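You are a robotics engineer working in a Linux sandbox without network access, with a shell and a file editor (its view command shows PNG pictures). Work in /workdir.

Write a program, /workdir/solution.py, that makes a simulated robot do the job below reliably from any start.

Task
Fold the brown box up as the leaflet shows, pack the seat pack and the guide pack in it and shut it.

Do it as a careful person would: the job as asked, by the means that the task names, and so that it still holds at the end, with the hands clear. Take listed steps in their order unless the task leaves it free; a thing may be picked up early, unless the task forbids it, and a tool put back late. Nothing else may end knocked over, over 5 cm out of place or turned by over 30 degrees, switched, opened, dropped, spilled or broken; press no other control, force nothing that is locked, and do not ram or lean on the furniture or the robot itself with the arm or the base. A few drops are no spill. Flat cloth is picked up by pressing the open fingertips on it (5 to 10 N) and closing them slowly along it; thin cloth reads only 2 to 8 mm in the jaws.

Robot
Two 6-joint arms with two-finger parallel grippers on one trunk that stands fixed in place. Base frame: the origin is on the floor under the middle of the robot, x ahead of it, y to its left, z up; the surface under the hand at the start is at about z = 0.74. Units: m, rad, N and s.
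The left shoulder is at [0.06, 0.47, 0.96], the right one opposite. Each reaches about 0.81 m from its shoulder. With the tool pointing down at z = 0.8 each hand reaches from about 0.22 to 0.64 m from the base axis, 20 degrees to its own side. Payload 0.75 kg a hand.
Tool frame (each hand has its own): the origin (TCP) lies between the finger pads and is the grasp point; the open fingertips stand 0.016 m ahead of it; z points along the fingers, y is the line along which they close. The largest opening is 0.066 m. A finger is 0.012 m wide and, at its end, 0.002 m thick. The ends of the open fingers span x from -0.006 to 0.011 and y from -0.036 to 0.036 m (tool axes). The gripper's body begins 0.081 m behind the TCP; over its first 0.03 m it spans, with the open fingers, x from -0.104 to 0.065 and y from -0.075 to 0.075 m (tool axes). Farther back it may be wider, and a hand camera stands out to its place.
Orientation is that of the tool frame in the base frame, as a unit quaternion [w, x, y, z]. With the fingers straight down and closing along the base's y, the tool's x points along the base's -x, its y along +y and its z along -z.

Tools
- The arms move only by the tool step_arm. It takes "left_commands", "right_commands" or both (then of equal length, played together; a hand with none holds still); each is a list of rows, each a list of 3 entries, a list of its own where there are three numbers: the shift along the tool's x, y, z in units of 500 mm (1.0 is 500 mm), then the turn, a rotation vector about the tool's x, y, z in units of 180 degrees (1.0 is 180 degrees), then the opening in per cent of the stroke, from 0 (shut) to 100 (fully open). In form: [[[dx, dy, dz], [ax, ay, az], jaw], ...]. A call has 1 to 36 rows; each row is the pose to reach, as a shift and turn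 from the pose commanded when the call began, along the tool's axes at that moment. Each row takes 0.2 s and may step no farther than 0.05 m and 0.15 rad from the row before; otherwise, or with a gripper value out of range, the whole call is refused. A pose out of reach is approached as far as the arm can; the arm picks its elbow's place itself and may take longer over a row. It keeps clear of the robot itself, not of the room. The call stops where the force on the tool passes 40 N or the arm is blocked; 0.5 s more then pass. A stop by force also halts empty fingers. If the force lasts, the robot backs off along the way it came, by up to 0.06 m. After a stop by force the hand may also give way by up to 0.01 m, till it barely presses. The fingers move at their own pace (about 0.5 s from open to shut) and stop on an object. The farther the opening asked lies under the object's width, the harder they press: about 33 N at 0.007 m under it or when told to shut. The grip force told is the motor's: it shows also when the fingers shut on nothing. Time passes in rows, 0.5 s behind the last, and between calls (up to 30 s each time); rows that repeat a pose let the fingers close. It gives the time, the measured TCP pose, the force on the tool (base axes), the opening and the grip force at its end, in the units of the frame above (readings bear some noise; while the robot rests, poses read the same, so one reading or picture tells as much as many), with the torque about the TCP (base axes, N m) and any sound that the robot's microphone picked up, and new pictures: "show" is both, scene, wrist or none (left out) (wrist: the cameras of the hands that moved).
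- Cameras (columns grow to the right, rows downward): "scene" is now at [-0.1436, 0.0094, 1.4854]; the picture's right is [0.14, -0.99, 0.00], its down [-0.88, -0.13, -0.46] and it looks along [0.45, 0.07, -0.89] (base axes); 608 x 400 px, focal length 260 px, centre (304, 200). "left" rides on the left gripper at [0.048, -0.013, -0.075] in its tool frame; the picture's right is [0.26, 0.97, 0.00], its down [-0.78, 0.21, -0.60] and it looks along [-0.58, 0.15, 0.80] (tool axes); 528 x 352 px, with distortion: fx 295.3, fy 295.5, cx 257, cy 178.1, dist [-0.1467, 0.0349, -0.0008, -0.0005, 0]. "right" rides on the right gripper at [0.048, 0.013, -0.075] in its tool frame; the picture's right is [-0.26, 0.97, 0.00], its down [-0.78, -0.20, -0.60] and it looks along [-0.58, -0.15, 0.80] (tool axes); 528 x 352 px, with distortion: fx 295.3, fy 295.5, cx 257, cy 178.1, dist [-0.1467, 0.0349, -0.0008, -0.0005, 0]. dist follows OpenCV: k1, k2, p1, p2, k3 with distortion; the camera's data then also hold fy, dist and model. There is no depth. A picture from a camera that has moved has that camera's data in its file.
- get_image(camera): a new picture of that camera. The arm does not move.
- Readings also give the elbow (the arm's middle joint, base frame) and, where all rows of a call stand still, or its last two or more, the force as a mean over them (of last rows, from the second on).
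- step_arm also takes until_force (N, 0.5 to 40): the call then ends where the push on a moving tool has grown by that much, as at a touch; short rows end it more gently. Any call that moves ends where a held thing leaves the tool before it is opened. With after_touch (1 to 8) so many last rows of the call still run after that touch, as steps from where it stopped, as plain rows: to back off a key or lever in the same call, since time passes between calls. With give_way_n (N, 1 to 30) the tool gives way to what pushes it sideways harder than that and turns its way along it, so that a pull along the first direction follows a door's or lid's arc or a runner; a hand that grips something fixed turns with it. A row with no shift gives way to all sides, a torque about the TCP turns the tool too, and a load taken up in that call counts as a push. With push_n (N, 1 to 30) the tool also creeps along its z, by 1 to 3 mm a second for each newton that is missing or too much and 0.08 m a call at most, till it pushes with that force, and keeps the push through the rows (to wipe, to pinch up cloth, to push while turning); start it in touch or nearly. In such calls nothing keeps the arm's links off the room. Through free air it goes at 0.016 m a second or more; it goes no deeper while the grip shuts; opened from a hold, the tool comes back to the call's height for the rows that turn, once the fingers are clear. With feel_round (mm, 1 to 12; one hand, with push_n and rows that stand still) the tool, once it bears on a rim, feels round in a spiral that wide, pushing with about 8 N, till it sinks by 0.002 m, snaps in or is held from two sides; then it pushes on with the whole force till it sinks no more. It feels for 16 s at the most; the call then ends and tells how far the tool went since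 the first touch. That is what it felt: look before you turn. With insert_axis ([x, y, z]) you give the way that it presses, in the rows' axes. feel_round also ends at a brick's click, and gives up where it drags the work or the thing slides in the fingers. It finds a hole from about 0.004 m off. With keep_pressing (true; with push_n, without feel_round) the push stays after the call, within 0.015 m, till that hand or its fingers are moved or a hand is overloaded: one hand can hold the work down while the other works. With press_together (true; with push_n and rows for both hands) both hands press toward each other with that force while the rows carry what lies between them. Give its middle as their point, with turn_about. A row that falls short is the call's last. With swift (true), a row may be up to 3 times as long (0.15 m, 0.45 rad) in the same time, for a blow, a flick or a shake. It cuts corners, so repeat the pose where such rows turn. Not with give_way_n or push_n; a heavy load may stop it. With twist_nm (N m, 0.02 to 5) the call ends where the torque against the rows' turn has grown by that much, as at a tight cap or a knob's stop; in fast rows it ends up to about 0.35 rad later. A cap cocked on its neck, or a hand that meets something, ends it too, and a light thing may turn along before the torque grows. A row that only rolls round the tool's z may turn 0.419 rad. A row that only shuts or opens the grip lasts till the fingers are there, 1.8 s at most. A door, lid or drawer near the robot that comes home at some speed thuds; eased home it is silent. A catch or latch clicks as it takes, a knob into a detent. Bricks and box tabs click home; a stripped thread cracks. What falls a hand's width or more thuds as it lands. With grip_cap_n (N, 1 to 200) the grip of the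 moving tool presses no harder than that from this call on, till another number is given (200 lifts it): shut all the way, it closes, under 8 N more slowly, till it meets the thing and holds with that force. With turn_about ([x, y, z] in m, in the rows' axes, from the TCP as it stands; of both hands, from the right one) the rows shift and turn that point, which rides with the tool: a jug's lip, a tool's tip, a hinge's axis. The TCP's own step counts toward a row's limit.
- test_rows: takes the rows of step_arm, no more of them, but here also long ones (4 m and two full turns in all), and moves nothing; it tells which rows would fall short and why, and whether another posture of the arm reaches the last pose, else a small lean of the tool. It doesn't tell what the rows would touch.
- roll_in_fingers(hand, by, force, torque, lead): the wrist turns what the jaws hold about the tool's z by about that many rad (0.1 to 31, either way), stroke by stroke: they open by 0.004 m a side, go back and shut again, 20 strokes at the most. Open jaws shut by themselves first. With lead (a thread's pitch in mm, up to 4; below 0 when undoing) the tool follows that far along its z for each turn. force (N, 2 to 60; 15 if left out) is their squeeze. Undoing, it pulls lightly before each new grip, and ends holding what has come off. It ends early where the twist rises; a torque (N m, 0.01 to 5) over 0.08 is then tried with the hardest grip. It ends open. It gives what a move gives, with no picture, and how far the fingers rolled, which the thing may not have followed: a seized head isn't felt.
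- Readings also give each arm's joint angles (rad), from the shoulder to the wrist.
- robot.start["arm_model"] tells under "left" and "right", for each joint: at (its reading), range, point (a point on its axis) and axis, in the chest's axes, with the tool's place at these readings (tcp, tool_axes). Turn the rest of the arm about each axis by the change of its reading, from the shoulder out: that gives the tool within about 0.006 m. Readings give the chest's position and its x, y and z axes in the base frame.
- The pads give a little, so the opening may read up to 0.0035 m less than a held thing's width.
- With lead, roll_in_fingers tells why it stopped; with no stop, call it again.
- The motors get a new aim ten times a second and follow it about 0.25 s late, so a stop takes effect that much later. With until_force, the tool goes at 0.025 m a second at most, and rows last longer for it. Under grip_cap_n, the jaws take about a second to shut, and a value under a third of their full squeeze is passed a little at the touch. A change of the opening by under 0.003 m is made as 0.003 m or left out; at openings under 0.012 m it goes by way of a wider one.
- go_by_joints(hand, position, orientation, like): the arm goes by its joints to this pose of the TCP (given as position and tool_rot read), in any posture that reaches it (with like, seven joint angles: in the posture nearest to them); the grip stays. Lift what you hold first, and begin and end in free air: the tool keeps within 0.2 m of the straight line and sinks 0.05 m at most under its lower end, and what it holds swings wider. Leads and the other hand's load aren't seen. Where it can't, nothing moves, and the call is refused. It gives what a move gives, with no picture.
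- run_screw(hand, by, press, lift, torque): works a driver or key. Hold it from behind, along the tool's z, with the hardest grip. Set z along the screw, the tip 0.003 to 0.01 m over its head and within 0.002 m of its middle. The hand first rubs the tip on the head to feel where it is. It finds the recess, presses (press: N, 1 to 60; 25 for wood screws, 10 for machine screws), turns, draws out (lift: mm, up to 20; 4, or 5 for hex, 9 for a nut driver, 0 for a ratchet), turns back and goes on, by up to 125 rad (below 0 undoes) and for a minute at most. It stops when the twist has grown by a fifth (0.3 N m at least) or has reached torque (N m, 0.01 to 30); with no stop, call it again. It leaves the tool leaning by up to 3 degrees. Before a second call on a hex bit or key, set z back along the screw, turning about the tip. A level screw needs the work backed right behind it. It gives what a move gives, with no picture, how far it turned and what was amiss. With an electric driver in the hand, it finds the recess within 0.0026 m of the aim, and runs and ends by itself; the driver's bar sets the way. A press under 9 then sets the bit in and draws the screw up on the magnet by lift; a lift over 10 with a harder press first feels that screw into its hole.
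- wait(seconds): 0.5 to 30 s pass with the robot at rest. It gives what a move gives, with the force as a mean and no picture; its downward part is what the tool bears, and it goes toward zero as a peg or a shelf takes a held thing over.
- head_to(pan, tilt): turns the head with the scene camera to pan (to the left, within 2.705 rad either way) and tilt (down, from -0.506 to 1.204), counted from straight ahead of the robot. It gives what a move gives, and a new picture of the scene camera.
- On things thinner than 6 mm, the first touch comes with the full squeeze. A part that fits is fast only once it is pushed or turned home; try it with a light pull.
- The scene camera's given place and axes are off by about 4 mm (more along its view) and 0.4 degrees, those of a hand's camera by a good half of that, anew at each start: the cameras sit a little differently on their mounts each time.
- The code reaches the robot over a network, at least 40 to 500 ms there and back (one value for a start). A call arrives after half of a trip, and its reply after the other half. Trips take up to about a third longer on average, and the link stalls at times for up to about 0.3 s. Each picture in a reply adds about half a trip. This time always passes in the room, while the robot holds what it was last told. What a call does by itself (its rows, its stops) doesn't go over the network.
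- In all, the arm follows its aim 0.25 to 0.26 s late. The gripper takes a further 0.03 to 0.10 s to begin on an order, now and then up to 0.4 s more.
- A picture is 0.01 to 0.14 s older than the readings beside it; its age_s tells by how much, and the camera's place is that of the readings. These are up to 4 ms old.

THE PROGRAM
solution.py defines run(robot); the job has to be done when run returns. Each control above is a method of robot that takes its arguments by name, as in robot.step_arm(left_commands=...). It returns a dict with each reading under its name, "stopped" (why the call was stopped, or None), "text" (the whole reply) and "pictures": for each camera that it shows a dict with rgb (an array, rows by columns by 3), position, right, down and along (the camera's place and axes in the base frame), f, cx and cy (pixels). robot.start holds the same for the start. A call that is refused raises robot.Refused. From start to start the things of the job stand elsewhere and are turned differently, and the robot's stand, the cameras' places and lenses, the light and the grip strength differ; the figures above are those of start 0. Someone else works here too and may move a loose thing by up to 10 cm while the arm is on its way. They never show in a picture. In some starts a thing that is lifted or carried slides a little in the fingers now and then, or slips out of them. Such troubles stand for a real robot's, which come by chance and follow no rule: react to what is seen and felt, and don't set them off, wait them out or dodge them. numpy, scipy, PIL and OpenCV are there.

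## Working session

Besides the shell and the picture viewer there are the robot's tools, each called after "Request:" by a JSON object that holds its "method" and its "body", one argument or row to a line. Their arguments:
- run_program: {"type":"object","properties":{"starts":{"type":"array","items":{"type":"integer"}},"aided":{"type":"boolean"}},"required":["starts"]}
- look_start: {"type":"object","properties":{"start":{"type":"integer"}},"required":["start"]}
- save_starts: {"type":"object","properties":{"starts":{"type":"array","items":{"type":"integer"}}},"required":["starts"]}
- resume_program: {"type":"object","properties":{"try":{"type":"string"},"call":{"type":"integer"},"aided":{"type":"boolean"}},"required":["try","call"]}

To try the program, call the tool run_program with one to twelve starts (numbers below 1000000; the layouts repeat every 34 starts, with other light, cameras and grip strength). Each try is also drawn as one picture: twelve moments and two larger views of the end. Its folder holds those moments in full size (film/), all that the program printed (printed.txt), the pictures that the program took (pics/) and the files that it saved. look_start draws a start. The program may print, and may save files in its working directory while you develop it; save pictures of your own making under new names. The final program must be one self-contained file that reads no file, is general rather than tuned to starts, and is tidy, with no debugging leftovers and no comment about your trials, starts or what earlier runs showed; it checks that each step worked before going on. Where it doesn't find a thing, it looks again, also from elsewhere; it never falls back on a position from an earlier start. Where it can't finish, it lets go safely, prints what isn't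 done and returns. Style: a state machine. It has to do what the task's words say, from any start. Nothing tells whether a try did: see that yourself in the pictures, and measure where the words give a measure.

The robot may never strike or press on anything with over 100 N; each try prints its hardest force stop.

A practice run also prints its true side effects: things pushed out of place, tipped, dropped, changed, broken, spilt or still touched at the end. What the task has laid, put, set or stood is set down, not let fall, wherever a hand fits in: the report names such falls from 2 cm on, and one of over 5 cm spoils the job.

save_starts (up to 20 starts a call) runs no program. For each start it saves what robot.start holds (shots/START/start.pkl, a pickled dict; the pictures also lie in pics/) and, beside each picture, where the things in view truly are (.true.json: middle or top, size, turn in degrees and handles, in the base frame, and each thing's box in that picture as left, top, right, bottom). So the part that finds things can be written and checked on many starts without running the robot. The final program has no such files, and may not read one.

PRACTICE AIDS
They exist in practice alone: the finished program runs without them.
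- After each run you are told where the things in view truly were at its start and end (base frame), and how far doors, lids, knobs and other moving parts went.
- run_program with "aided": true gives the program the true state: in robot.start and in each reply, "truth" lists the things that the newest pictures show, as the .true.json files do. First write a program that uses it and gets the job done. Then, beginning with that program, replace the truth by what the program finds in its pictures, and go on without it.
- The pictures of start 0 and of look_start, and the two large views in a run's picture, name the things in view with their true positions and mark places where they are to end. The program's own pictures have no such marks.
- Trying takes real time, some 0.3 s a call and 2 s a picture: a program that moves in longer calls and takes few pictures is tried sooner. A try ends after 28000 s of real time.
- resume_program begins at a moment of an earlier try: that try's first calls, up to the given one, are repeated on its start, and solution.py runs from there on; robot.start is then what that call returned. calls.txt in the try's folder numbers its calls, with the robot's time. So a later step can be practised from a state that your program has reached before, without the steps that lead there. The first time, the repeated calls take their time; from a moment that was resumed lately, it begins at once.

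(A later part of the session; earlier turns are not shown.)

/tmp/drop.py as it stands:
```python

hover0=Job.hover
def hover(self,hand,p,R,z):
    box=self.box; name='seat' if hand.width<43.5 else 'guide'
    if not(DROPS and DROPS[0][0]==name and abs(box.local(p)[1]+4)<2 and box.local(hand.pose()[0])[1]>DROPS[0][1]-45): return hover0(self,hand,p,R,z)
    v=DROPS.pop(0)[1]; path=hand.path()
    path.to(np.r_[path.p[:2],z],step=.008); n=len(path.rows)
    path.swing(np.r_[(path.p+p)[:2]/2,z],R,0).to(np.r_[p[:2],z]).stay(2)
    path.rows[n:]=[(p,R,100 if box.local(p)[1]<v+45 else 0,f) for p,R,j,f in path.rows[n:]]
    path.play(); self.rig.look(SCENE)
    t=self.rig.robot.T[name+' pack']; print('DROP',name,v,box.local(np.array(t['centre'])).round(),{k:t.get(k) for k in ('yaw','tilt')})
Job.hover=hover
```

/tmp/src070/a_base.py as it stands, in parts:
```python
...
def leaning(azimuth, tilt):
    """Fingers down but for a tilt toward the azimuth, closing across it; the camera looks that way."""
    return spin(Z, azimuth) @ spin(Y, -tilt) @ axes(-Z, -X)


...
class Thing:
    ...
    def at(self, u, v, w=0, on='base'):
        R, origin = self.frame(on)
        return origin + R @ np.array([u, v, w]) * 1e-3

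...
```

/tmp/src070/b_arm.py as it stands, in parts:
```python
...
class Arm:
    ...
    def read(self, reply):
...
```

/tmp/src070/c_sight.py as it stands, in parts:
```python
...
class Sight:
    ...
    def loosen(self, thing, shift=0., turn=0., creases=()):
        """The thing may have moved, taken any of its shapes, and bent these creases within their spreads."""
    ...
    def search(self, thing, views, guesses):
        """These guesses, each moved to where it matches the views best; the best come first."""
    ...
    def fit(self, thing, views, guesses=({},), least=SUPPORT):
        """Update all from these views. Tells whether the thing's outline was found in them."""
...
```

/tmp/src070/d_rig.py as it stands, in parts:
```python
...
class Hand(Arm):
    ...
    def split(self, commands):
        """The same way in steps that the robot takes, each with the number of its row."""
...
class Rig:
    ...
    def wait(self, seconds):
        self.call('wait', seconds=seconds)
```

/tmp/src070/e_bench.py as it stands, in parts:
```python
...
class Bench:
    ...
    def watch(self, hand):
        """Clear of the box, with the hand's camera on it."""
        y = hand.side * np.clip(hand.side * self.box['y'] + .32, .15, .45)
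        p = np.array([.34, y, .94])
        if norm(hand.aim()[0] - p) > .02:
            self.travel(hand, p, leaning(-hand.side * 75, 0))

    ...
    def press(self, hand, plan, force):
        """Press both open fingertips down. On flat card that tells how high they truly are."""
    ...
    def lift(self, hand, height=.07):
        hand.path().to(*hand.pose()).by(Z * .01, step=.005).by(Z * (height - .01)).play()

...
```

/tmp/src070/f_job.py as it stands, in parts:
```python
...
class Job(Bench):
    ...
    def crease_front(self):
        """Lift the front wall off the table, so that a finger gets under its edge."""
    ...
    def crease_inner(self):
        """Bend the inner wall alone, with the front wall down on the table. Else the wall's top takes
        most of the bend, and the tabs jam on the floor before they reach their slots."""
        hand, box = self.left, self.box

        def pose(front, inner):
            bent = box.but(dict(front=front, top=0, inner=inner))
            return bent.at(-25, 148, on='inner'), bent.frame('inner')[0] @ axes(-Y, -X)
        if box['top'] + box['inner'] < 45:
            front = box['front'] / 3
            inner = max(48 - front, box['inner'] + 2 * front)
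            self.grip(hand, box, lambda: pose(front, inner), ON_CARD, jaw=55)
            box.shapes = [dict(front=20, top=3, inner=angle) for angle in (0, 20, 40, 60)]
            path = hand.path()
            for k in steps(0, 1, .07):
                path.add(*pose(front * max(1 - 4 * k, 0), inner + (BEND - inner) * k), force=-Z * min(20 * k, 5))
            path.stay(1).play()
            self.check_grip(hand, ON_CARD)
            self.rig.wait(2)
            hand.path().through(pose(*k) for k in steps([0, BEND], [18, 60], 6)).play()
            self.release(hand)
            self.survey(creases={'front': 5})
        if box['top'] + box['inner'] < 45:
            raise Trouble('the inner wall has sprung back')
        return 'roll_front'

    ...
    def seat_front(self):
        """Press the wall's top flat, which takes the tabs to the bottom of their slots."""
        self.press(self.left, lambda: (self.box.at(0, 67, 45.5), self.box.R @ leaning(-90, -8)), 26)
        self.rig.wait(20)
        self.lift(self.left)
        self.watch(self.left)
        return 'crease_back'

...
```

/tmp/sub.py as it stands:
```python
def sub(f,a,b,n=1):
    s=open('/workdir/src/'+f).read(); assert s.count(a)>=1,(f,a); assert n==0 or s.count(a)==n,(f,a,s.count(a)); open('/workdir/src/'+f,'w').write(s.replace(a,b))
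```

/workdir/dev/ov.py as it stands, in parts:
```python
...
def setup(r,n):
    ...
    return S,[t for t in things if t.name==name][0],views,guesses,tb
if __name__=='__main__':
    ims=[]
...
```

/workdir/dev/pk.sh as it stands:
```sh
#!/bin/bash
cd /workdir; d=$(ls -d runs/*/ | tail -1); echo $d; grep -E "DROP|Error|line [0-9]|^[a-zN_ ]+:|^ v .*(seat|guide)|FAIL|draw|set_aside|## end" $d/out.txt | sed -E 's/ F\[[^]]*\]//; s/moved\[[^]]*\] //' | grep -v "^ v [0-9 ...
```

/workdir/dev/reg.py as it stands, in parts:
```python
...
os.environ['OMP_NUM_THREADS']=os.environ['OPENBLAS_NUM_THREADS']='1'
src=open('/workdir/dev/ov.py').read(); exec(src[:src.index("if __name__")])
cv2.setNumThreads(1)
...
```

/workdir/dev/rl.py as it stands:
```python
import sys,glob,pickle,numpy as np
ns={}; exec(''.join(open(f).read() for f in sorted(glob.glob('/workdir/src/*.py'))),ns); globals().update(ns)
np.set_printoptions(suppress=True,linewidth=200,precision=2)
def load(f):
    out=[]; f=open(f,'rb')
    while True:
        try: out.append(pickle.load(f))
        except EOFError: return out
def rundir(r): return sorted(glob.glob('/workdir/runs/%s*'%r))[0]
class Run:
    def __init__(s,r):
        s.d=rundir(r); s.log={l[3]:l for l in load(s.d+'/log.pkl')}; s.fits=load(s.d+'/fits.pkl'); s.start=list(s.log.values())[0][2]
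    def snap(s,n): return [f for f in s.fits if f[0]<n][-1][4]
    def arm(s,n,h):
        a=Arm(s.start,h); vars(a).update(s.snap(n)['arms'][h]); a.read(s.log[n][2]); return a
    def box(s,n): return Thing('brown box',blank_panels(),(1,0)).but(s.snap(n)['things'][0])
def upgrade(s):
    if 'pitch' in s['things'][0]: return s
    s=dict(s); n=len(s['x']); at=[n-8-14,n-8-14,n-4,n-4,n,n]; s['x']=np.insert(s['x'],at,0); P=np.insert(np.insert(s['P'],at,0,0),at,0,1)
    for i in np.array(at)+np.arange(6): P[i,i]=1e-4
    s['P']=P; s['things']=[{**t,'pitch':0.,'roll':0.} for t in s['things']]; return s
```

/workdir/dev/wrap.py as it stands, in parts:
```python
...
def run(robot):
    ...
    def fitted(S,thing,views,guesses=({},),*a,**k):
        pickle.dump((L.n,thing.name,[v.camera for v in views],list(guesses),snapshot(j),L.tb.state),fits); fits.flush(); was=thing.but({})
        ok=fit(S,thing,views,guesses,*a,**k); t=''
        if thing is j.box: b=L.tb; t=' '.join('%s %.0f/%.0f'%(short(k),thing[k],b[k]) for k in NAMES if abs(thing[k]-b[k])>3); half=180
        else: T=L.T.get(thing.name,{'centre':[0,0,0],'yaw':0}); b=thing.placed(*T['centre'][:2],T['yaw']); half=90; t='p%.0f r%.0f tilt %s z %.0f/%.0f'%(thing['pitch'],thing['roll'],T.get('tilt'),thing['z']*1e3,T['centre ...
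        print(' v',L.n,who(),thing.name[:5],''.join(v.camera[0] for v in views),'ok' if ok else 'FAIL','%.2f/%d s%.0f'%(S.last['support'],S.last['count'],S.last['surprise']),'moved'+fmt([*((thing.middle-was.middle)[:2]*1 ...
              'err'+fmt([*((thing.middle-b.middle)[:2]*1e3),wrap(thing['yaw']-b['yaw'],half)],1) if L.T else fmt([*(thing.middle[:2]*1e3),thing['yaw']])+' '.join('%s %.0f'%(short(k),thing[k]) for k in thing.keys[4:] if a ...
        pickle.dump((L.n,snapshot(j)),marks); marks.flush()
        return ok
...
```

Request:
{"method": "resume_program", "body": {
  "try": "070_start55",
  "call": 299,
  "aided": true
}}

```text
start 55: the program ran to its end; ended at 850 s after 79 calls; force stops 1, the hardest at 40 N; side effects: none; picture: runs/071_start55/film.png
truly, at the start (base frame, m): brown box middle [0.505, -0.169, 0.741], turned 167.0 degrees; seat pack middle [0.408, 0.103, 0.752], turned -166.0 degrees; brown box inside top [0.505, -0.171, 0.743], turned 167.0 degrees; guide pack middle [0.55, 0.056, 0.75], turned 79.0 degrees; brown box right side middle [0.405, -0.146, 0.741], turned to 0.0 degrees (shut 90.0, open 0.0); brown box right back ear middle [0.385, -0.237, 0.741], turned to 0.0 degrees (shut 90.0, open 0.0); brown box right front ear middle [0.426, -0.053, 0.741], turned to -0.0 degrees (shut 90.0, open 0.0); brown box right lid wing middle [0.374, -0.328, 0.741], turned to 0.0 degrees (shut 90.0, open 0.0); brown box back wall middle [0.485, -0.26, 0.741], turned to -0.0 degrees (shut 90.0, open 0.0); brown box front wall middle [0.526, -0.078, 0.741], turned to -0.0 degrees (shut 90.0, open 0.0); brown box wall top middle [0.531, -0.054, 0.741], turned to -0.0 degrees (shut 90.0, open 0.0); brown box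 lid middle [0.466, -0.346, 0.741], turned to 0.0 degrees (shut 90.0, open 0.0); brown box inner wall middle [0.537, -0.03, 0.741], turned to 0.0 degrees (shut 90.0, open 0.0); brown box left side middle [0.606, -0.191, 0.741], turned to 0.0 degrees (shut 90.0, open 0.0); brown box left back ear middle [0.586, -0.282, 0.741], turned to 0.0 degrees (shut 90.0, open 0.0); brown box lid flap middle [0.448, -0.427, 0.741], turned to 0.0 degrees (shut 90.0, open 0.0)
truly, at the end (base frame, m): brown box middle [0.381, -0.049, 0.742], turned -179.0 degrees; seat pack middle [0.371, 0.253, 0.752], turned -90.0 degrees; brown box inside top [0.381, -0.05, 0.743], turned -179.0 degrees; guide pack middle [0.494, 0.252, 0.75], turned 88.0 degrees; brown box wall top middle [0.379, 0.02, 0.784], turned to 92.6 degrees (shut 90.0, open 0.0); brown box inner wall middle [0.38, 0.016, 0.763], turned to 86.4 degrees (shut 90.0, open 0.0); brown box front wall middle [0.379, 0.023, 0.763], turned to 89.3 degrees (shut 90.0, open 0.0); brown box right side middle [0.299, -0.05, 0.763], turned to 89.7 degrees (shut 90.0, open 0.0); brown box left side middle [0.463, -0.047, 0.763], turned to 89.7 degrees (shut 90.0, open 0.0); brown box right back ear middle [0.325, -0.12, 0.763], turned to 85.3 degrees (shut 90.0, open 0.0); brown box left back ear middle [0.44, -0.117, 0.763], turned to 85.9 degrees (shut 90.0, open 0.0); brown box back wall middle [0.383, -0.142, 0.742], turned to -0.0 degrees (shut 90.0, open 0.0); brown box lid middle [0.385, -0.23, 0.742], turned to 0.0 degrees (shut 90.0, open 0.0); brown box right lid wing middle [0.292, -0.235, 0.742], turned to 0.1 degrees (shut 90.0, open 0.0); brown box left lid wing middle [0.478, -0.231, 0.742], turned to 0.2 degrees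 (shut 90.0, open 0.0); brown box lid flap middle [0.387, -0.313, 0.741], turned to 0.0 degrees (shut 90.0, open 0.0)
truly, parts that move: brown box right side turns from 90 (shut) to 0 (open) degrees: 0 at the start, 0 to 144.2 on the way, 89.7 at the end; brown box right back ear turns from 90 (shut) to 0 (open) degrees: 0 at the start, -23.1 to 146.5 on the way, 85.3 at the end; brown box right front ear turns from 90 (shut) to 0 (open) degrees: -0 at the start, -23.2 to 146.2 on the way, 89.5 at the end; brown box right lid wing turns from 90 (shut) to 0 (open) degrees: 0 at the start, 0 to 0.1 on the way, 0.1 at the end; brown box back wall turns from 90 (shut) to 0 (open) degrees: -0 at the start, -0.9 to 0.3 on the way, -0 at the end; brown box front wall turns from 90 (shut) to 0 (open) degrees: -0 at the start, -3.6 to 92.1 on the way, 89.3 at the end; brown box wall top turns from 90 (shut) to 0 (open) degrees: -0 at the start, -0.1 to 94 on the way, 92.6 at the end; brown box lid turns from 90 (shut) to 0 (open) degrees: 0 at the start, -0.3 to 0.3 on the way, 0 at the end
```

```bash
cd /workdir && d=$(ls -d runs/*/ | tail -1); grep -v "approach\|lift" $d/out.txt | cut -c1-150
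```

```text
## 299 seat_front t 697 real 0 box[382 -48 1] front 89 top 80 inner 98 fe+ 90 fe- 90 be+ 86 be- 85 
TRY 67 -8 26 0
  m 303 seat_front.press l[-0.2 65.8 47.1] e[-0 -1 2] F[-2 3 -12] w65.9  
top 81.3
top after 81.2
TRY 67 -20 26 0
seat_front: the left hand cannot reach [0.37 0.01 0.82]
## 305 recover t 711 real 15  
  m 306 let_go.release l[-1.1 59.1 132.9] e[-1 -0 6] F[-4 5 23] w65.9  
  m 308 survey.watch l[-28.0 319.9 202.8] e[-3 -1 4] F[-2 3 6] w65.9  
 v 311 recover.survey brown slr ok 0.93/726 s11 moved[-1 -2 0] err[-8.1 -2.3 0.4] top 88/81 inner 92/98 side+ 82/89 side- 82/89 fe- 85/90 |  
## 311 look t 718 real 24  
## 313 seat_front t 722 real 27  
TRY 67 -8 26 0
  m 317 seat_front.press l[1.6 66.3 46.0] e[2 -1 1] F[-2 2 -20] w65.9 top 90 inner 91 
top 92.2
top after 90.7
TRY 67 -20 26 0
seat_front: the left hand cannot reach [0.37 0.01 0.82]
## 319 recover t 737 real 42  
  m 320 let_go.release l[3.5 61.1 121.1] e[2 1 -4] F[-3 2 13] w65.9  
  m 321 survey.watch l[-23.7 321.5 197.2] e[0 1 -2] F[-0 -0 -0] w65.9  
  m 322 survey.watch r[-41.7 -318.5 200.7] e[1 0 2] F[1 -0 0] w65.9  
 v 325 recover.survey brown slr ok 0.90/723 s8 moved[-1 -1 0] err[-8.4 -2.2 0.5] inner 92/88 side+ 82/89 side- 82/89 fe- 85/90 |  
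## 325 look t 744 real 51  
## 327 seat_front t 748 real 54  
TRY 67 -8 26 0
  m 331 seat_front.press l[0.4 66.9 45.8] e[0 -0 0] F[-2 2 -16] w65.9 top 92 
top 93.1
top after 91.5
TRY 67 -20 26 0
seat_front: the left hand cannot reach [0.37 0.   0.82]
## 333 recover t 763 real 73  
  m 334 let_go.release l[1.4 60.8 121.3] e[1 1 -4] F[-3 3 15] w65.9  
  m 336 survey.watch l[-24.5 319.9 199.1] e[-1 -1 0] F[0 0 -1] w65.9  
  m 337 survey.watch r[-42.1 -317.2 200.4] e[0 2 2] F[1 0 -0] w65.9  
 v 340 recover.survey brown slr ok 0.88/722 s7 moved[-0 -1 0] err[-8.3 -2.1 0.4] top 88/92 inner 92/88 side+ 83/90 side- 82/90 fe- 86/90 |  
## 340 look t 773 real 87  
## 342 seat_front t 777 real 90  
TRY 67 -8 26 0
  m 346 seat_front.press l[0.1 67.0 45.7] e[0 0 0] F[-2 2 -17] w65.9 top 94 
top 93.8
top after 92.2
TRY 67 -20 26 0
seat_front: the left hand cannot reach [0.37 0.   0.82]
## 348 recover t 792 real 109  
  m 349 let_go.release l[-1.0 61.2 120.5] e[-1 1 -5] F[-2 2 17] w65.9  
  m 351 survey.watch l[-23.9 318.9 197.4] e[-0 -2 -1] F[1 0 -3] w65.9  
  m 352 survey.watch r[-40.8 -318.7 200.3] e[1 0 2] F[1 0 -1] w65.9  
 v 355 recover.survey brown slr ok 0.92/722 s6 moved[-0 -1 0] err[-8.3 -2.3 0.5] top 88/92 inner 92/87 side+ 83/90 side- 82/90 fe- 86/90 |  
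## 355 look t 803 real 123  
## 357 seat_front t 806 real 126  
TRY 67 -8 26 0
  m 361 seat_front.press l[0.2 67.8 45.7] e[0 1 0] F[-2 2 -15] w65.9 top 94 inner 87 
top 93.9
top after 92.5
TRY 67 -20 26 0
seat_front: the left hand cannot reach [0.37 0.   0.82]
## 363 recover t 821 real 145  
  m 364 let_go.release l[-0.7 60.4 122.1] e[-1 -1 -3] F[-0 0 1] w65.9  
  m 365 survey.watch l[-24.6 320.3 199.4] e[-2 -1 1] F[1 -0 -2] w65.9  
  m 366 survey.watch r[-41.3 -318.5 200.4] e[1 0 2] F[0 0 0] w65.9  
 v 369 recover.survey brown slr ok 0.85/728 s5 moved[-0 -1 0] err[-8.5 -2.2 0.4] top 88/92 inner 92/87 side+ 84/90 side- 82/90 fe- 86/90 |  
## 369 look t 829 real 157  
## 371 seat_front t 833 real 160  
TRY 67 -8 26 0
  m 375 seat_front.press l[0.7 65.8 45.9] e[1 -1 0] F[-1 2 -23] w65.9 top 94 
top 94.0
top after 92.6
TRY 67 -20 26 0
seat_front: the left hand cannot reach [0.37 0.   0.82]
  m 378 let_go.release l[1.4 58.5 122.8] e[1 -1 -3] F[1 -1 -8] w65.9  
Not done: raising the sides, folding the ears in, latching the front wall, raising the back wall, folding the lid's wings and flap, packing the packs,
## end 378 t 850 real 183   [0.3 -0.4 -0.0 -0.0 1.3 -0.4] [-0.3 -0.8 1.1 0.9 0.7 -0.5]
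```

```bash
cd /workdir && cat > /tmp/e.py <<'EOF'
exec(open('/workdir/dev/sub.py').read())
sub('f_job.py','''        self.press(self.left, lambda: (self.box.at(0, 67, 45.5), self.box.R @ leaning(-90, -8)), 26)
        self.rig.wait(20)
        self.lift(self.left)
        self.watch(self.left)
''','''        hand, box = self.left, self.box
        for u in (10, -10):
            self.press(hand, lambda: (box.at(u, 67, 45.5), box.R @ leaning(-90, -8)), 32)
            self.rig.wait(15)
            self.lift(hand, .04)
        self.watch(hand)
''')
EOF
python3 /tmp/e.py; python3 dev/build.py from=070_start55:299 state=seat_front until=crease_back; grep -n "" runs/070_start55/out.txt | sed -n '/clear_table/,/turn_blank/p' | cut -c1-170 | head -24;  awk '/^## [0-9]+ roll_front/{p=1} /recover/{p=0} p' runs/070_start46/out.txt | head -8 | cut -c1-220
```

```text
built
34:## 49 clear_table t 64 real 74  
35: v 50 clear_table seat  s ok 1.00/54 s1 moved[-1 4 0] err[-3.7 -1.7 1.0] p0 r0 tilt 0 z 752/752 |  
36: v 51 clear_table guide s ok 0.98/50 s1 moved[-1 4 1] err[-7.5 -1.2 -2.4] p0 r-0 tilt 0 z 750/750 |  
37:  m 52 grip.approach l[-155.2 242.5 65.8] e[-1 0 0] F[-1 0 3] w58.1  
38: v 54 grip.approach seat  sl ok 0.96/89 s0 moved[1 0 -0] err[-3.2 -1.6 0.8] p0 r0 tilt 0 z 752/752 |  
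39:  m 55 carry.grip l[-156.3 243.9 0.8] e[-2 1 -4] F[-1 0 -3] w0.0  
40:clear_table: the left hand reads a width of 0.0 mm
41:## 55 recover t 76 real 85  
42:  m 56 let_go.release l[-154.0 241.8 55.5] e[-0 -1 0] F[-0 0 6] w32.9  
43:  m 57 let_go.lift l[-154.5 241.4 178.8] e[-1 -0 0] F[-2 1 10] w32.9  
44:  m 58 survey.watch l[-227.6 277.8 200.2] e[0 1 2] F[-1 1 3] w65.9  
45:  m 59 survey.watch r[-98.0 -309.6 199.4] e[-1 0 1] F[2 0 -9] w65.9  
46: v 62 recover.survey brown slr ok 0.97/739 s2 moved[-2 -1 -0] err[-5.2 -1.0 -0.1]  |  
47:## 62 look t 89 real 97  
48:  m 65 find.watch l[-227.0 277.4 197.7] e[-1 0 -1] F[-3 2 7] w65.9  
49: v 67 find.seek seat  sl FAIL 0.85/91 s1 moved[0 0 0] err[-5.0 -2.0 14.0] p0 r0 tilt 0 z 752/752 |  
50: v 67 find.seek seat  sl FAIL 0.85/92 s0 moved[0 0 0] err[-5.0 -2.0 14.0] p0 r0 tilt 0 z 752/752 |  
51: v 67 find.seek seat  sl ok 0.85/91 s1 moved[3 -0 -14] err[-2.0 -2.3 0.1] p0 r-0 tilt 0 z 750/752 |  
52: v 69 find.seek guide sl ok 0.93/60 s0 moved[-1 2 17] err[-6.9 -2.1 -2.1] p0 r-0 tilt 0 z 750/750 |  
53:## 69 clear_table t 96 real 108  
54: v 70 clear_table seat  s ok 1.00/37 s0 moved[-0 -0 -0] err[-2.1 -2.5 0.0] p0 r0 tilt 0 z 751/752 |  
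55: v 71 clear_table guide s ok 0.98/50 s0 moved[-1 -0 0] err[-7.8 -2.3 -2.0] p0 r-0 tilt 0 z 751/750 |  
56:  m 73 grip.approach l[-19.0 255.7 54.8] e[-2 1 -4] F[0 -1 2] w62.2  
57: v 75 grip.approach guide sl ok 0.95/80 s5 moved[1 -0 2] err[-6.7 -2.4 0.1] p0 r-0 tilt 0 z 751/750 |  
## 289 roll_front t 712 real 806  
  m 290 press.approach r[-21.8 -29.2 38.4] e[-2 -0 -1] F[1 2 -1] w65.6  
 v 292 press.approach brown sr ok 0.84/196 s1 moved[1 0 -0] err[2.2 -2.5 -0.2]  |  
  m 293 roll_front.press r[-19.3 -11.8 2.7] e[1 0 -1] F[-1 -2 -12] w65.6  
  m 294 roll_front.approach l[-31.3 136.1 71.7] e[-1 1 0] F[2 -5 -6] w65.6 box[376 -49 1]  
 v 296 roll_front.approach brown sl ok 0.87/236 s1 moved[-1 -2 -0] err[2.2 -2.4 -0.3]  |  
  m 297 roll_front l[-29.5 55.4 58.1] e[0 -1 -0] F[-1 0 5] w61.9 front 91 fe+ 90 fe- 90 
  m 298 roll_front l[-30.4 54.4 31.7] e[-0 -2 2] F[-0 -7 -8] w39.8 front 92 top 7 inner 94 fe+ 105 fe- 108 
```

Request:
{"method": "resume_program", "body": {
  "try": "070_start55",
  "call": 299,
  "aided": true
}}

```text
start 55: the program ran to its end; ended at 751 s after 13 calls; force stops 0; side effects: none; picture: runs/072_start55/film.png
truly, at the start (base frame, m): brown box middle [0.505, -0.169, 0.741], turned 167.0 degrees; seat pack middle [0.408, 0.103, 0.752], turned -166.0 degrees; brown box inside top [0.505, -0.171, 0.743], turned 167.0 degrees; guide pack middle [0.55, 0.056, 0.75], turned 79.0 degrees; brown box right side middle [0.405, -0.146, 0.741], turned to 0.0 degrees (shut 90.0, open 0.0); brown box right back ear middle [0.385, -0.237, 0.741], turned to 0.0 degrees (shut 90.0, open 0.0); brown box right front ear middle [0.426, -0.053, 0.741], turned to -0.0 degrees (shut 90.0, open 0.0); brown box right lid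 wing middle [0.374, -0.328, 0.741], turned to 0.0 degrees (shut 90.0, open 0.0); brown box back wall middle [0.485, -0.26, 0.741], turned to -0.0 degrees (shut 90.0, open 0.0); brown box front wall middle [0.526, -0.078, 0.741], turned to -0.0 degrees (shut 90.0, open 0.0); brown box wall top middle [0.531, -0.054, 0.741], turned to -0.0 degrees (shut 90.0, open 0.0); brown box lid middle [0.466, -0.346, 0.741], turned to 0.0 degrees (shut 90.0, open 0.0); brown box inner wall middle [0.537, -0.03, 0.741], turned to 0.0 degrees (shut 90.0, open 0.0); brown box left side middle [0.606, -0.191, 0.741], turned to 0.0 degrees (shut 90.0, open 0.0); brown box left back ear middle [0.586, -0.282, 0.741], turned to 0.0 degrees (shut 90.0, open 0.0); brown box lid flap middle [0.448, -0.427, 0.741], turned to 0.0 degrees (shut 90.0, open 0.0)
truly, at the end (base frame, m): brown box middle [0.381, -0.048, 0.742], turned -179.0 degrees; seat pack middle [0.371, 0.253, 0.752], turned -90.0 degrees; brown box inside top [0.381, -0.049, 0.743], turned -179.0 degrees; guide pack middle [0.494, 0.252, 0.75], turned 88.0 degrees; brown box lid flap middle [0.387, -0.312, 0.742], turned to 0.0 degrees (shut 90.0, open 0.0); brown box right lid wing middle [0.292, -0.234, 0.742], turned to 0.1 degrees (shut 90.0, open 0.0); brown box lid middle [0.385, -0.229, 0.741], turned to 0.0 degrees (shut 90.0, open 0.0); brown box left lid wing middle [0.478, -0.229, 0.742], turned to 0.2 degrees (shut 90.0, open 0.0); brown box wall top middle [0.379, 0.021, 0.784], turned to 92.1 degrees (shut 90.0, open 0.0); brown box front wall middle [0.379, 0.024, 0.763], turned to 89.3 degrees (shut 90.0, open 0.0); brown box right front ear middle [0.324, 0.019, 0.763], turned to 89.5 degrees (shut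 90.0, open 0.0); brown box back wall middle [0.383, -0.141, 0.742], turned to -0.0 degrees (shut 90.0, open 0.0); brown box right back ear middle [0.325, -0.119, 0.763], turned to 85.3 degrees (shut 90.0, open 0.0); brown box inner wall middle [0.379, 0.017, 0.763], turned to 86.9 degrees (shut 90.0, open 0.0); brown box left back ear middle [0.44, -0.116, 0.763], turned to 85.9 degrees (shut 90.0, open 0.0); brown box right side middle [0.299, -0.05, 0.763], turned to 89.7 degrees (shut 90.0, open 0.0)
truly, parts that move: brown box right side turns from 90 (shut) to 0 (open) degrees: 0 at the start, 0 to 89.7 on the way, 89.7 at the end; brown box right back ear turns from 90 (shut) to 0 (open) degrees: 0 at the start, 0 to 85.3 on the way, 85.3 at the end; brown box right front ear turns from 90 (shut) to 0 (open) degrees: -0 at the start, -0 to 90 on the way, 89.5 at the end; brown box right lid wing turns from 90 (shut) to 0 (open) degrees: 0 at the start, 0 to 0.1 on the way, 0.1 at the end; brown box back wall turns from 90 (shut) to 0 (open) degrees: -0 at the start, -0.2 to -0 on the way, -0 at the end; brown box front wall turns from 90 (shut) to 0 (open) degrees: -0 at the start, -0 to 90.6 on the way, 89.3 at the end; brown box wall top turns from 90 (shut) to 0 (open) degrees: -0 at the start, -0 to 93.8 on the way, 92.1 at the end; brown box lid turns from 90 (shut) to 0 (open) degrees: 0 at the start, 0 to 0.1 on the way, 0 at the end
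```

```bash
cd /workdir && d=$(ls -d runs/*/ | tail -1); grep -v "approach" $d/out.txt | cut -c1-190
```

```text
## 299 seat_front t 697 real 0 box[382 -48 1] front 89 top 80 inner 98 side- 89 fe- 90 be+ 86 be- 85 
  m 303 seat_front.press l[9.4 65.8 47.2] e[-1 -1 2] F[-3 4 -14] w65.9 top 81 
  m 305 seat_front.lift l[7.6 61.6 95.4] e[-1 -4 9] F[-4 6 25] w65.9 top 90 inner 89 
  m 309 seat_front.press l[-11.2 65.3 46.0] e[-1 -2 0] F[-2 4 -15] w65.9 top 92 
  m 311 seat_front.lift l[-12.5 62.0 94.8] e[-1 -3 9] F[-3 4 20] w65.9 inner 87 
  m 312 seat_front.watch l[-27.4 319.6 203.1] e[-4 -1 4] F[-4 4 9] w65.9  
## 312 crease_back t 751 real 70  
## end 312 t 751 real 70   [0.2 -0.4 -0.0 -0.1 1.6 -0.7] [-0.3 -0.6 0.9 0.9 0.8 -0.4]
```

```bash
cd /workdir && cat > /tmp/q.py <<'EOF'
exec(open('/workdir/dev/rl.py').read())
r=Run('070_start55')
for n in range(52,63):
    name,k,rep=r.log[n][:3]; T={t['name']:t for t in rep.get('truth',[])}; t=T.get('seat pack')
    print(n,name,rep.get('time_s'),rep.get('left_position'),rep.get('left_width'),rep.get('left_gripper_force'),t and (t['centre'],t['yaw'],t.get('tilt')), rep.get('stopped'))
print(r.log[55][2]['text'][:900])
print([x[2] for x in r.log[55][1]['left_commands']], {k:v for k,v in r.log[55][1].items() if 'comm' not in k})
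EOF
python3 /tmp/q.py; grep -h "carry.grip" runs/070_start*/out.txt | cut -c1-100 | awk '{print $7,$8,$9,$13}' | tr '\n' ';'
```

```text
52 step_arm 68.7 [0.4086, 0.1004, 0.8213] 0.0581 0.0 ([0.408, 0.103, 0.752], -166.0, 0) None
53 get_image None None None None ([0.408, 0.103, 0.752], -166.0, 0) None
54 get_image None None None None ([0.408, 0.103, 0.752], -166.0, 0) None
55 step_arm 75.7 [0.4075, 0.1023, 0.7558] 0.0 13.8 ([0.465, 0.154, 0.752], -164.0, 0) None
56 step_arm 78.4 [0.4095, 0.0996, 0.8105] 0.0329 0.1 ([0.465, 0.154, 0.752], -164.0, 0) None
57 step_arm 81.1 [0.4095, 0.0987, 0.9337] 0.0329 0.1 ([0.465, 0.154, 0.752], -164.0, 0) None
58 step_arm 85.6 [0.3438, 0.1462, 0.9557] 0.0659 0.0 ([0.465, 0.154, 0.752], -164.0, 0) None
59 step_arm 88.7 [0.3441, 0.1458, 0.9561] 0.0659 0.0 ([0.465, 0.154, 0.752], -164.0, 0) None
60 get_image None None None None ([0.465, 0.154, 0.752], -164.0, 0) None
61 get_image None None None None ([0.465, 0.154, 0.752], -164.0, 0) None
62 get_image None None None None ([0.465, 0.154, 0.752], -164.0, 0) None
time_s: 75.7
left_position: [0.4075, 0.1023, 0.7558]
left_tool_rot: [0.002, -0.128, 0.992, -0.003]
left_contact_force: [0.3, 0.2, 5.2]
left_mean force: [0.92, -0.97, 4.32]
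left_moment: [0.11, 0.19, 0.06]
left_width: 0.0
left_gripper_force: 13.8
left_joint angles: [0.813, 0.803, 0.0, 1.37, 0.0, 0.962, 1.07]
left_elbow: [0.2371, 0.283, 1.1252]
right_position: [0.3091, -0.4181, 1.0162]
right_tool_rot: [0.008, -0.258, 0.966, -0.009]
right_contact_force: [7.5, 2.0, -1.2]
right_mean force: [8.05, 2.44, -1.08]
right_moment: [0.12, -0.2, -0.03]
right_width: 0.0659
right_gripper_force: 0.0
right_joint angles: [0.218, -0.344, 0.0, 2.07, -0.017, 1.4, -0.302]
right_elbow: [0.016, -0.48, 1.2618]
left joints allow a turn about the tool's z of: [4.014, -1.92]
chest position: [0.0, -0.0, 0.9602]
chest axes: [[1.0, 0.0, 0.0001], [0.0, 1.0, 0.0], [-0.0001, 0.0, 1.0]]
head pan, tilt: [-0.016, 1.007]
[87.87878787878788, 87.87878787878788, 87.87878787878788, 87.87878787878788, 87.87878787878788, 87.87878787878788, 0.0, 0.0, 0.0, 0.0, 0.0, 0.0, 0.0] {}
e[-1 -1 -2] w41.6;e[0 -1 -1] w47.0;e[0 -1 2] w41.6;e[3 -2 3] w45.8;e[-2 -0 -3] w41.4;e[-3 1 -5] w45.9;e[3 2 -1] w41.4;e[1 1 -2] w45.9;e[-3 0 -5] w41.6;e[2 -3 -1] w45.8;e[-0 -0 -2] w41.6;e[2 -2 0] w45.8;e[-1 -1 -2] w41.5;e[1 -2 0] w45.6;e[1 1 0] w41.6;e[0 -1 -1] w41.6;e[0 -2 1] w45.6;e[2 -0 -0] w41.6;e[2 -2 1] w45.7;e[-1 2 -3] w45.5;e[-0 -3 1] w41.6;e[3 -2 1] w45.5;e[-2 1 -6] w45.8;e[-1 -1 -2] w41.6;e[-1 0 -1] w41.6;e[0 -2 -0] w45.8;e[2 -0 -2] w45.6;e[-1 -1 -0] w41.6;e[1 -1 -1] w45.6;e[-2 1 -4] w0.0;e[2 0 -0] w47.7;e[-2 2 -3] w41.4;e[-2 -3 2] w41.4;e[-0 -3 3] w45.9;e[-1 1 -2] w41.6;e[-1 2 -5] w45.6;e[0 -1 0] w41.6;e[3 -3 1] w45.6;e[0 1 -1] w41.7;e[-0 -0 -2] w41.7;e[4 -2 -1] w45.6;
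```

```bash
cd /workdir && python3 dev/build.py from=067_start7:336 extra=/tmp/drop.py "DROPS=[('seat',0),('seat',62),('guide',0),('guide',50),('guide',75)]" RETRIES=14 until=shut
```

```text
built
```

Request:
{"method": "resume_program", "body": {
  "try": "067_start7",
  "call": 336,
  "aided": true
}}

```text
start 7: the program ran to its end; ended at 1098 s after 182 calls; force stops 0; side effects: none; picture: runs/073_start7/film.png
truly, at the start (base frame, m): brown box middle [0.513, -0.122, 0.741], turned -169.0 degrees; seat pack middle [0.326, 0.078, 0.752], turned -121.0 degrees; brown box inside top [0.514, -0.124, 0.743], turned -169.0 degrees; guide pack middle [0.504, 0.136, 0.75], turned 63.0 degrees; brown box right side middle [0.412, -0.142, 0.741], turned to 0.0 degrees (shut 90.0, open 0.0); brown box right front ear middle [0.394, -0.048, 0.741], turned to -0.0 degrees (shut 90.0, open 0.0); brown box right back ear middle [0.429, -0.233, 0.741], turned to 0.0 degrees (shut 90.0, open 0.0); brown box front wall middle [0.496, -0.031, 0.741], turned to -0.0 degrees (shut 90.0, open 0.0); brown box wall top middle [0.491, -0.006, 0.741], turned to -0.0 degrees (shut 90.0, open 0.0); brown box inner wall middle [0.487, 0.018, 0.741], turned to 0.0 degrees (shut 90.0, open 0.0); brown box back wall middle [0.531, -0.214, 0.741], turned to -0.0 degrees (shut 90.0, open 0.0); brown box right lid wing middle [0.456, -0.321, 0.741], turned to 0.0 degrees (shut 90.0, open 0.0); brown box lid middle [0.547, -0.301, 0.741], turned to 0.0 degrees (shut 90.0, open 0.0); brown box left side middle [0.615, -0.103, 0.741], turned to 0.0 degrees (shut 90.0, open 0.0); brown box left front ear middle [0.597, -0.01, 0.741], turned to -0.0 degrees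 (shut 90.0, open 0.0); brown box left back ear middle [0.632, -0.194, 0.741], turned to 0.0 degrees (shut 90.0, open 0.0)
truly, at the end (base frame, m): brown box middle [0.325, 0.059, 0.741], turned -167.0 degrees; seat pack middle [0.295, 0.047, 0.755], turned -77.0 degrees; brown box inside top [0.326, 0.057, 0.743], turned -167.0 degrees; guide pack middle [0.383, 0.061, 0.753], turned -77.0 degrees; brown box wall top middle [0.31, 0.126, 0.785], turned to 89.8 degrees (shut 90.0, open 0.0); brown box front wall middle [0.309, 0.129, 0.763], turned to 89.3 degrees (shut 90.0, open 0.0); brown box inner wall middle [0.311, 0.122, 0.763], turned to 89.3 degrees (shut 90.0, open 0.0); brown box lid flap middle [0.377, -0.163, 0.831], turned to 79.0 degrees (shut 90.0, open 0.0); brown box left side middle [0.405, 0.078, 0.763], turned to 89.7 degrees (shut 90.0, open 0.0); brown box right lid wing middle [0.287, -0.122, 0.803], turned to 85.7 degrees (shut 90.0, open 0.0); brown box lid middle [0.365, -0.108, 0.787], turned to -0.6 degrees (shut 90.0, open 0.0); brown box right side middle [0.246, 0.04, 0.763], turned to 89.2 degrees (shut 90.0, open 0.0); brown box left lid wing middle [0.44, -0.086, 0.803], turned to 86.0 degrees (shut 90.0, open 0.0); brown box left back ear middle [0.397, 0.004, 0.763], turned to 86.7 degrees (shut 90.0, open 0.0); brown box right back ear middle [0.285, -0.022, 0.763], turned to 86.6 degrees (shut 90.0, open 0.0)
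truly, parts that move: brown box right side turns from 90 (shut) to 0 (open) degrees: 0 at the start, 0 to 89.3 on the way, 89.2 at the end; brown box right front ear turns from 90 (shut) to 0 (open) degrees: -0 at the start, -0 to 89.5 on the way, 89.5 at the end; brown box right back ear turns from 90 (shut) to 0 (open) degrees: 0 at the start, 0 to 86.6 on the way, 86.6 at the end; brown box front wall turns from 90 (shut) to 0 (open) degrees: -0 at the start, -0 to 89.3 on the way, 89.3 at the end; brown box wall top turns from 90 (shut) to 0 (open) degrees: -0 at the start, -0 to 89.9 on the way, 89.8 at the end; brown box inner wall turns from 90 (shut) to 0 (open) degrees: 0 at the start, 0 to 89.3 on the way, 89.3 at the end; brown box back wall turns from 90 (shut) to 0 (open) degrees: -0 at the start, -0 to 25.6 on the way, 24.7 at the end; brown box right lid wing turns from 90 (shut) to 0 (open) degrees: 0 at the start, 0 to 85.7 on the way, 85.7 at the end
```

```bash
cd /workdir && dev/pk.sh 60 | grep -v "FAIL 0.[78]"
```

```text
runs/073_start7/
 v 343 grip.approach seat  sl ok 0.93/86 s1 err[2.4 -1.5 0.0] p-0 r0 tilt 0 z 752/752 |  
DROP seat 0 [-33.  20.  13.] {'yaw': -90.0, 'tilt': 0}
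pack: the left hand reads a width of 65.6 mm
 v 358 find.seek seat  sl ok 0.92/91 s2 err[3.0 -1.3 -0.8] p0 r0 tilt 0 z 754/755 |  
 v 360 find.seek guide sl ok 1.00/83 s7 err[0.9 -3.0 -0.3] p-0 r0 tilt 0 z 751/750 |  
 v 366 grip.approach seat  sl ok 0.97/69 s0 err[3.4 -0.9 -0.2] p0 r0 tilt 0 z 754/755 |  
DROP seat 62 [-34.  20.  14.] {'yaw': -90.0, 'tilt': 0}
pack: the left hand reads a width of 65.6 mm
 v 381 find.seek seat  sl ok 0.92/92 s2 err[3.5 -1.6 -1.4] p-0 r-0 tilt 0 z 754/755 |  
 v 383 find.seek guide sl ok 1.00/83 s1 err[1.0 -3.2 -0.3] p0 r-0 tilt 0 z 751/750 |  
 v 389 grip.approach seat  sl ok 0.97/69 s0 err[4.0 -1.2 -0.6] p-0 r-0 tilt 0 z 754/755 |  
 v 398 pack seat  sl ok 0.91/94 s0 err[3.2 -1.9 -0.6] p0 r0 tilt 0 z 755/755 |  
 v 404 grip.approach guide sl ok 1.00/80 s2 err[1.7 -3.5 -0.2] p0 r-0 tilt 0 z 751/750 |  
DROP guide 0 [51. 48. 32.] {'yaw': 91.0, 'tilt': 56}
pack: the left hand reads a width of 65.6 mm
 v 419 find.seek seat  sl ok 0.91/95 s2 err[3.0 -1.6 -0.7] p-0 r-0 tilt 0 z 754/755 |  
 v 421 find.seek guide sl FAIL 0.52/83 s18 err[17.0 -2.0 -31.0] p0 r0 tilt 56 z 750/773 |  
 v 421 find.seek guide sl FAIL 0.52/83 s18 err[17.0 -2.0 -31.0] p0 r0 tilt 56 z 750/773 |  
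 v 421 find.seek guide sl ok 0.80/94 s10 err[-0.9 -5.8 -0.0] p42 r3 tilt 56 z 774/773 |  
 v 427 grip.approach guide sl FAIL 0.53/78 s5 err[-0.4 -4.6 -2.9] p42 r2 tilt 56 z 773/773 |  
pack: the guide pack is not where it was
 v 439 find.seek seat  sl ok 0.94/93 s1 err[3.1 -1.7 -0.6] p-0 r-0 tilt 0 z 753/755 |  
 v 441 find.seek guide sl FAIL 0.54/78 s16 err[17.0 -6.0 -31.0] p0 r0 tilt 56 z 750/773 |  
 v 441 find.seek guide sl FAIL 0.54/78 s16 err[17.0 -6.0 -31.0] p0 r0 tilt 56 z 750/773 |  
 v 441 find.seek guide sl ok 0.83/94 s6 err[1.0 -5.6 3.5] p42 r4 tilt 56 z 773/773 |  
 v 447 grip.approach guide sl FAIL 0.52/79 s7 err[1.3 -4.5 -0.6] p43 r3 tilt 56 z 772/773 |  
pack: the guide pack is not where it was
 v 459 find.seek seat  sl ok 0.94/94 s1 err[3.3 -1.7 -0.5] p-0 r-0 tilt 0 z 753/755 |  
 v 461 find.seek guide sl FAIL 0.60/78 s19 err[17.0 -6.0 -31.0] p0 r0 tilt 56 z 750/773 |  
 v 461 find.seek guide sl ok 0.90/88 s10 err[2.3 -2.3 1.2] p123 r2 tilt 56 z 771/773 |  
  m 465 draw.approach l[50.9 46.2 84.8] e[-2 0 -3] w9.2  
 v 467 draw.approach guide sl ok 0.69/74 s5 err[3.6 -0.8 3.1] p123 r3 tilt 56 z 770/773 |  
  m 468 carry.draw l[47.7 -14.0 40.8] e[-6 -1 -6] w9.2 box[359 52 14]  
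  m 469 draw.lift l[46.2 -14.5 112.6] e[-1 -1 2] w9.2  
 v 474 draw.survey brown slr ok 0.88/782 s21 err[3.5 -3.7 -0.2] side- 86/89 fe+ 84/0 fe- 85/90 |  
 v 476 find.seek guide sl ok 0.98/91 s1 err[3.2 -2.1 -0.3] p0 r0 tilt 180 z 751/753 |  
 v 480 grip.approach guide sl ok 0.93/73 s0 err[2.3 -1.8 -0.2] p0 r0 tilt 180 z 752/753 | fe+ 90 
 v 484 set_aside.carry brown sl FAIL 0.00/371 s0 err[-5.7 -214.3 13.7] side- 86/89 fe+ 84/90 fe- 85/90 |  
pack: the brown box is not where it was
 v 499 find.seek seat  sl ok 0.90/96 s11 err[3.7 -2.1 -0.9] p0 r-0 tilt 0 z 754/755 |  
 v 501 find.seek guide sl ok 1.00/87 s2 err[2.8 -2.5 -0.0] p-0 r0 tilt 180 z 752/753 |  
 v 508 grip.approach guide sl ok 0.91/80 s1 err[2.1 -2.2 -0.1] p-0 r0 tilt 180 z 752/753 |  
 v 518 pack guide sl ok 0.99/76 s1 err[3.8 -1.7 0.6] p-0 r0 tilt 180 z 753/753 |  
## end 518 t 1097 real 420   [-0.5 -0.4 0.2 1.6 -0.7 0.8] [-1.0 0.0 0.0 1.1 0.5 -1.1]
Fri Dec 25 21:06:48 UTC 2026
```

```bash
cd /workdir && awk '$2>=476 && $2<=497' runs/073_start7/out.txt | cut -c1-230
```

```text
 v 476 find.seek guide sl ok 0.98/91 s1 moved[-4 3 -15] err[3.2 -2.1 -0.3] p0 r0 tilt 180 z 751/753 |  
  m 478 grip.approach l[51.3 -10.5 66.1] e[-1 -0 -1] F[-0 -0 -4] w62.1  
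 v 480 grip.approach guide sl ok 0.93/73 s0 moved[-1 0 0] err[2.3 -1.8 -0.2] p0 r0 tilt 180 z 752/753 | fe+ 90 
  m 481 carry.grip l[52.4 -7.6 4.5] e[1 2 -3] F[-2 3 5] w48.5 box[354 51 14]  
  m 482 hover.hover l[111.2 180.8 62.7] e[-1 1 -5] F[-0 1 4] w48.5 box[369 263 -0]  
 v 484 set_aside.carry brown sl FAIL 0.00/371 s0 moved[0 0 0] err[-5.7 -214.3 13.7] side- 86/89 fe+ 84/90 fe- 85/90 |  
  m 485 hover.hover l[52.2 -8.3 62.8] e[0 2 -5] F[-1 1 3] w48.5 box[355 50 15]  tilt 2 
  m 486 carry.set_down l[52.0 -7.4 4.4] e[0 2 -3] F[-1 0 -4] w48.5  
  m 487 carry.set_down l[52.2 -10.8 81.2] e[0 -1 -1] F[-1 2 7] w53.6  
## 487 recover t 1041 real 323  
  m 488 let_go.release l[52.2 -9.7 131.1] e[0 0 -2] F[-0 1 7] w53.6  
  m 489 let_go.lift l[52.9 -10.2 178.7] e[1 -1 0] F[-0 0 4] w53.6  
  m 490 survey.watch l[52.1 316.3 198.0] e[-1 -0 -1] F[-1 1 0] w66.0  
  m 491 survey.watch r[-97.1 -304.8 198.6] e[-0 1 -0] F[-1 -1 3] w66.0  
 v 494 recover.survey brown slr ok 0.87/769 s11 moved[-6 -2 1] err[2.9 -3.7 -0.2] side- 86/89 fe+ 84/90 fe- 85/90 |  
## 494 look t 1054 real 342  
  m 497 find.watch l[64.0 313.5 199.7] e[-0 -0 1] F[-0 -0 2] w66.0  
```

```bash
cd /workdir && cat > /tmp/v4.py <<'EOF'
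src=open('/workdir/dev/ov.py').read(); exec(src[:src.index("if __name__")])
import re,time
EARS=[e+' ear'+s for e in('front','back') for s in '+-']
for run in sorted(glob.glob('/workdir/runs/070_*'))+sorted(glob.glob('/workdir/runs/067_*')):
    n=int(re.search(r' v (\d+) crease_front.survey',open(run+'/out.txt').read())[1]); r=Run(run.split('/')[-1])
    S,t,views,g,tb=setup(r,n); t.state.update({k:tb[k] for k in('front',)}); t.shapes=[{}]+[{e:a} for e in EARS for a in (0,45)]
    t0=time.time(); S.loosen(t); ok=S.fit(t,views,t.shapes); print(run[-11:],ok,'%.2f'%S.last['support'],['%.0f/%.0f'%(t[e],tb[e]) for e in EARS],'%.1fs'%(time.time()-t0))
EOF
python3 /tmp/v4.py; cat src/*.py | awk 'length>120{print length": "$0}' | cut -c1-150
```

```text
070_start14 True 0.94 ['87/86', '84/86', '85/86', '3/87'] 1.5s
070_start34 True 0.96 ['87/85', '72/85', '88/86', '3/86'] 1.5s
070_start44 True 0.89 ['86/86', '82/86', '83/86', '3/86'] 1.3s
070_start46 True 0.83 ['87/84', '79/86', '85/86', '6/86'] 1.3s
070_start50 True 0.96 ['85/86', '76/86', '88/86', '4/86'] 1.4s
070_start51 True 0.97 ['86/85', '62/86', '87/86', '4/87'] 1.6s
070_start52 True 0.98 ['86/86', '61/86', '86/86', '2/87'] 1.4s
070_start53 True 0.95 ['90/86', '72/85', '87/86', '4/86'] 1.6s
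070_start54 True 0.97 ['87/86', '13/86', '86/86', '86/86'] 1.4s
070_start55 True 0.93 ['88/86', '80/86', '86/86', '7/85'] 1.5s
070_start56 True 0.96 ['88/86', '13/86', '87/86', '66/87'] 1.3s
070_start57 True 0.97 ['88/85', '71/85', '92/86', '4/86'] 1.3s
/067_start1 True 0.96 ['90/86', '106/86', '84/86', '5/86'] 1.5s
067_start11 True 0.98 ['86/85', '52/86', '87/86', '3/86'] 1.6s
067_start13 True 0.94 ['89/86', '80/86', '87/86', '3/86'] 1.5s
124:         twist, pitch, roll = np.arctan2(M[1, 2], M[0, 2]), np.arccos(np.clip(M[2, 2], -1, 1)), np.arctan2(M[2, 1], -M[2, 0])
126:         options = [wrap(np.array([pan, upper - self.bend, fore - upper + self.bend, twist + flip, pitch * sign, roll + flip]))
123:                 weight = np.clip(2 * clear - .3, 0, 1) / (1 + (miss / (.25 * radius + noise)) ** 2) ** 2 / (3 * noise ** 2)
121:             path.add(p, spin(Z, turn * k) @ R0, force=down + .35 * norm(down) * (p - path.p) / (norm(p - path.p) + .001))
121:         hand.path().to(*box.carried(hand.aim(), box.placed(*place)), step=.012, turn=.06).to(force=-Z * 6).stay(1).play()
128:                 ways.append((room > .02, room - abs(lean) / 600 - abs(tilt) / 2000 - abs(roll) / 100 - abs(twist) / 100, grips))
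130:         path, p = self.approach(hand, box, plan, opening(Pinch(box, end, dip).wide), .03 + .043 * sind(box[name]), grip_cap_n=cap)
124:             return pinch.row(tip, pinch.gap(angle, tip), down, push * share, np.clip((60 - angle + tip) / 3, 1, 16) * share)
124:         path.through(pinch.row(tip, 68, down * k, up=up) for k, up in ((.6, 0), (.3, 0), (0, 3), (0, 12), (0, 30), (0, 50)))
124:             tip = 50 * polar(angle) + 1.5 * polar(angle - 90) - np.interp(angle, [30, 70], [11, 19]) * polar(max(angle, 50))
124:         path.to(p).through(self.on_lid(k, angle, np.interp(k, [wall, wall + 30], [125, 115])) for k in steps(wall, 90, 4.5))Traceback (most recent call last):
  File "/tmp/v4.py", line 5, in <module>
    n=int(re.search(r' v (\d+) crease_front.survey',open(run+'/out.txt').read())[1]); r=Run(run.split('/')[-1])
          ~~~~~~~~~~~~~~~~~~~~~~~~~~~~~~~~~~~~~~~~~~~~~~~~~~~~~~~~~~~~~~~~~~~~~~^^^
TypeError: 'NoneType' object is not subscriptable
```

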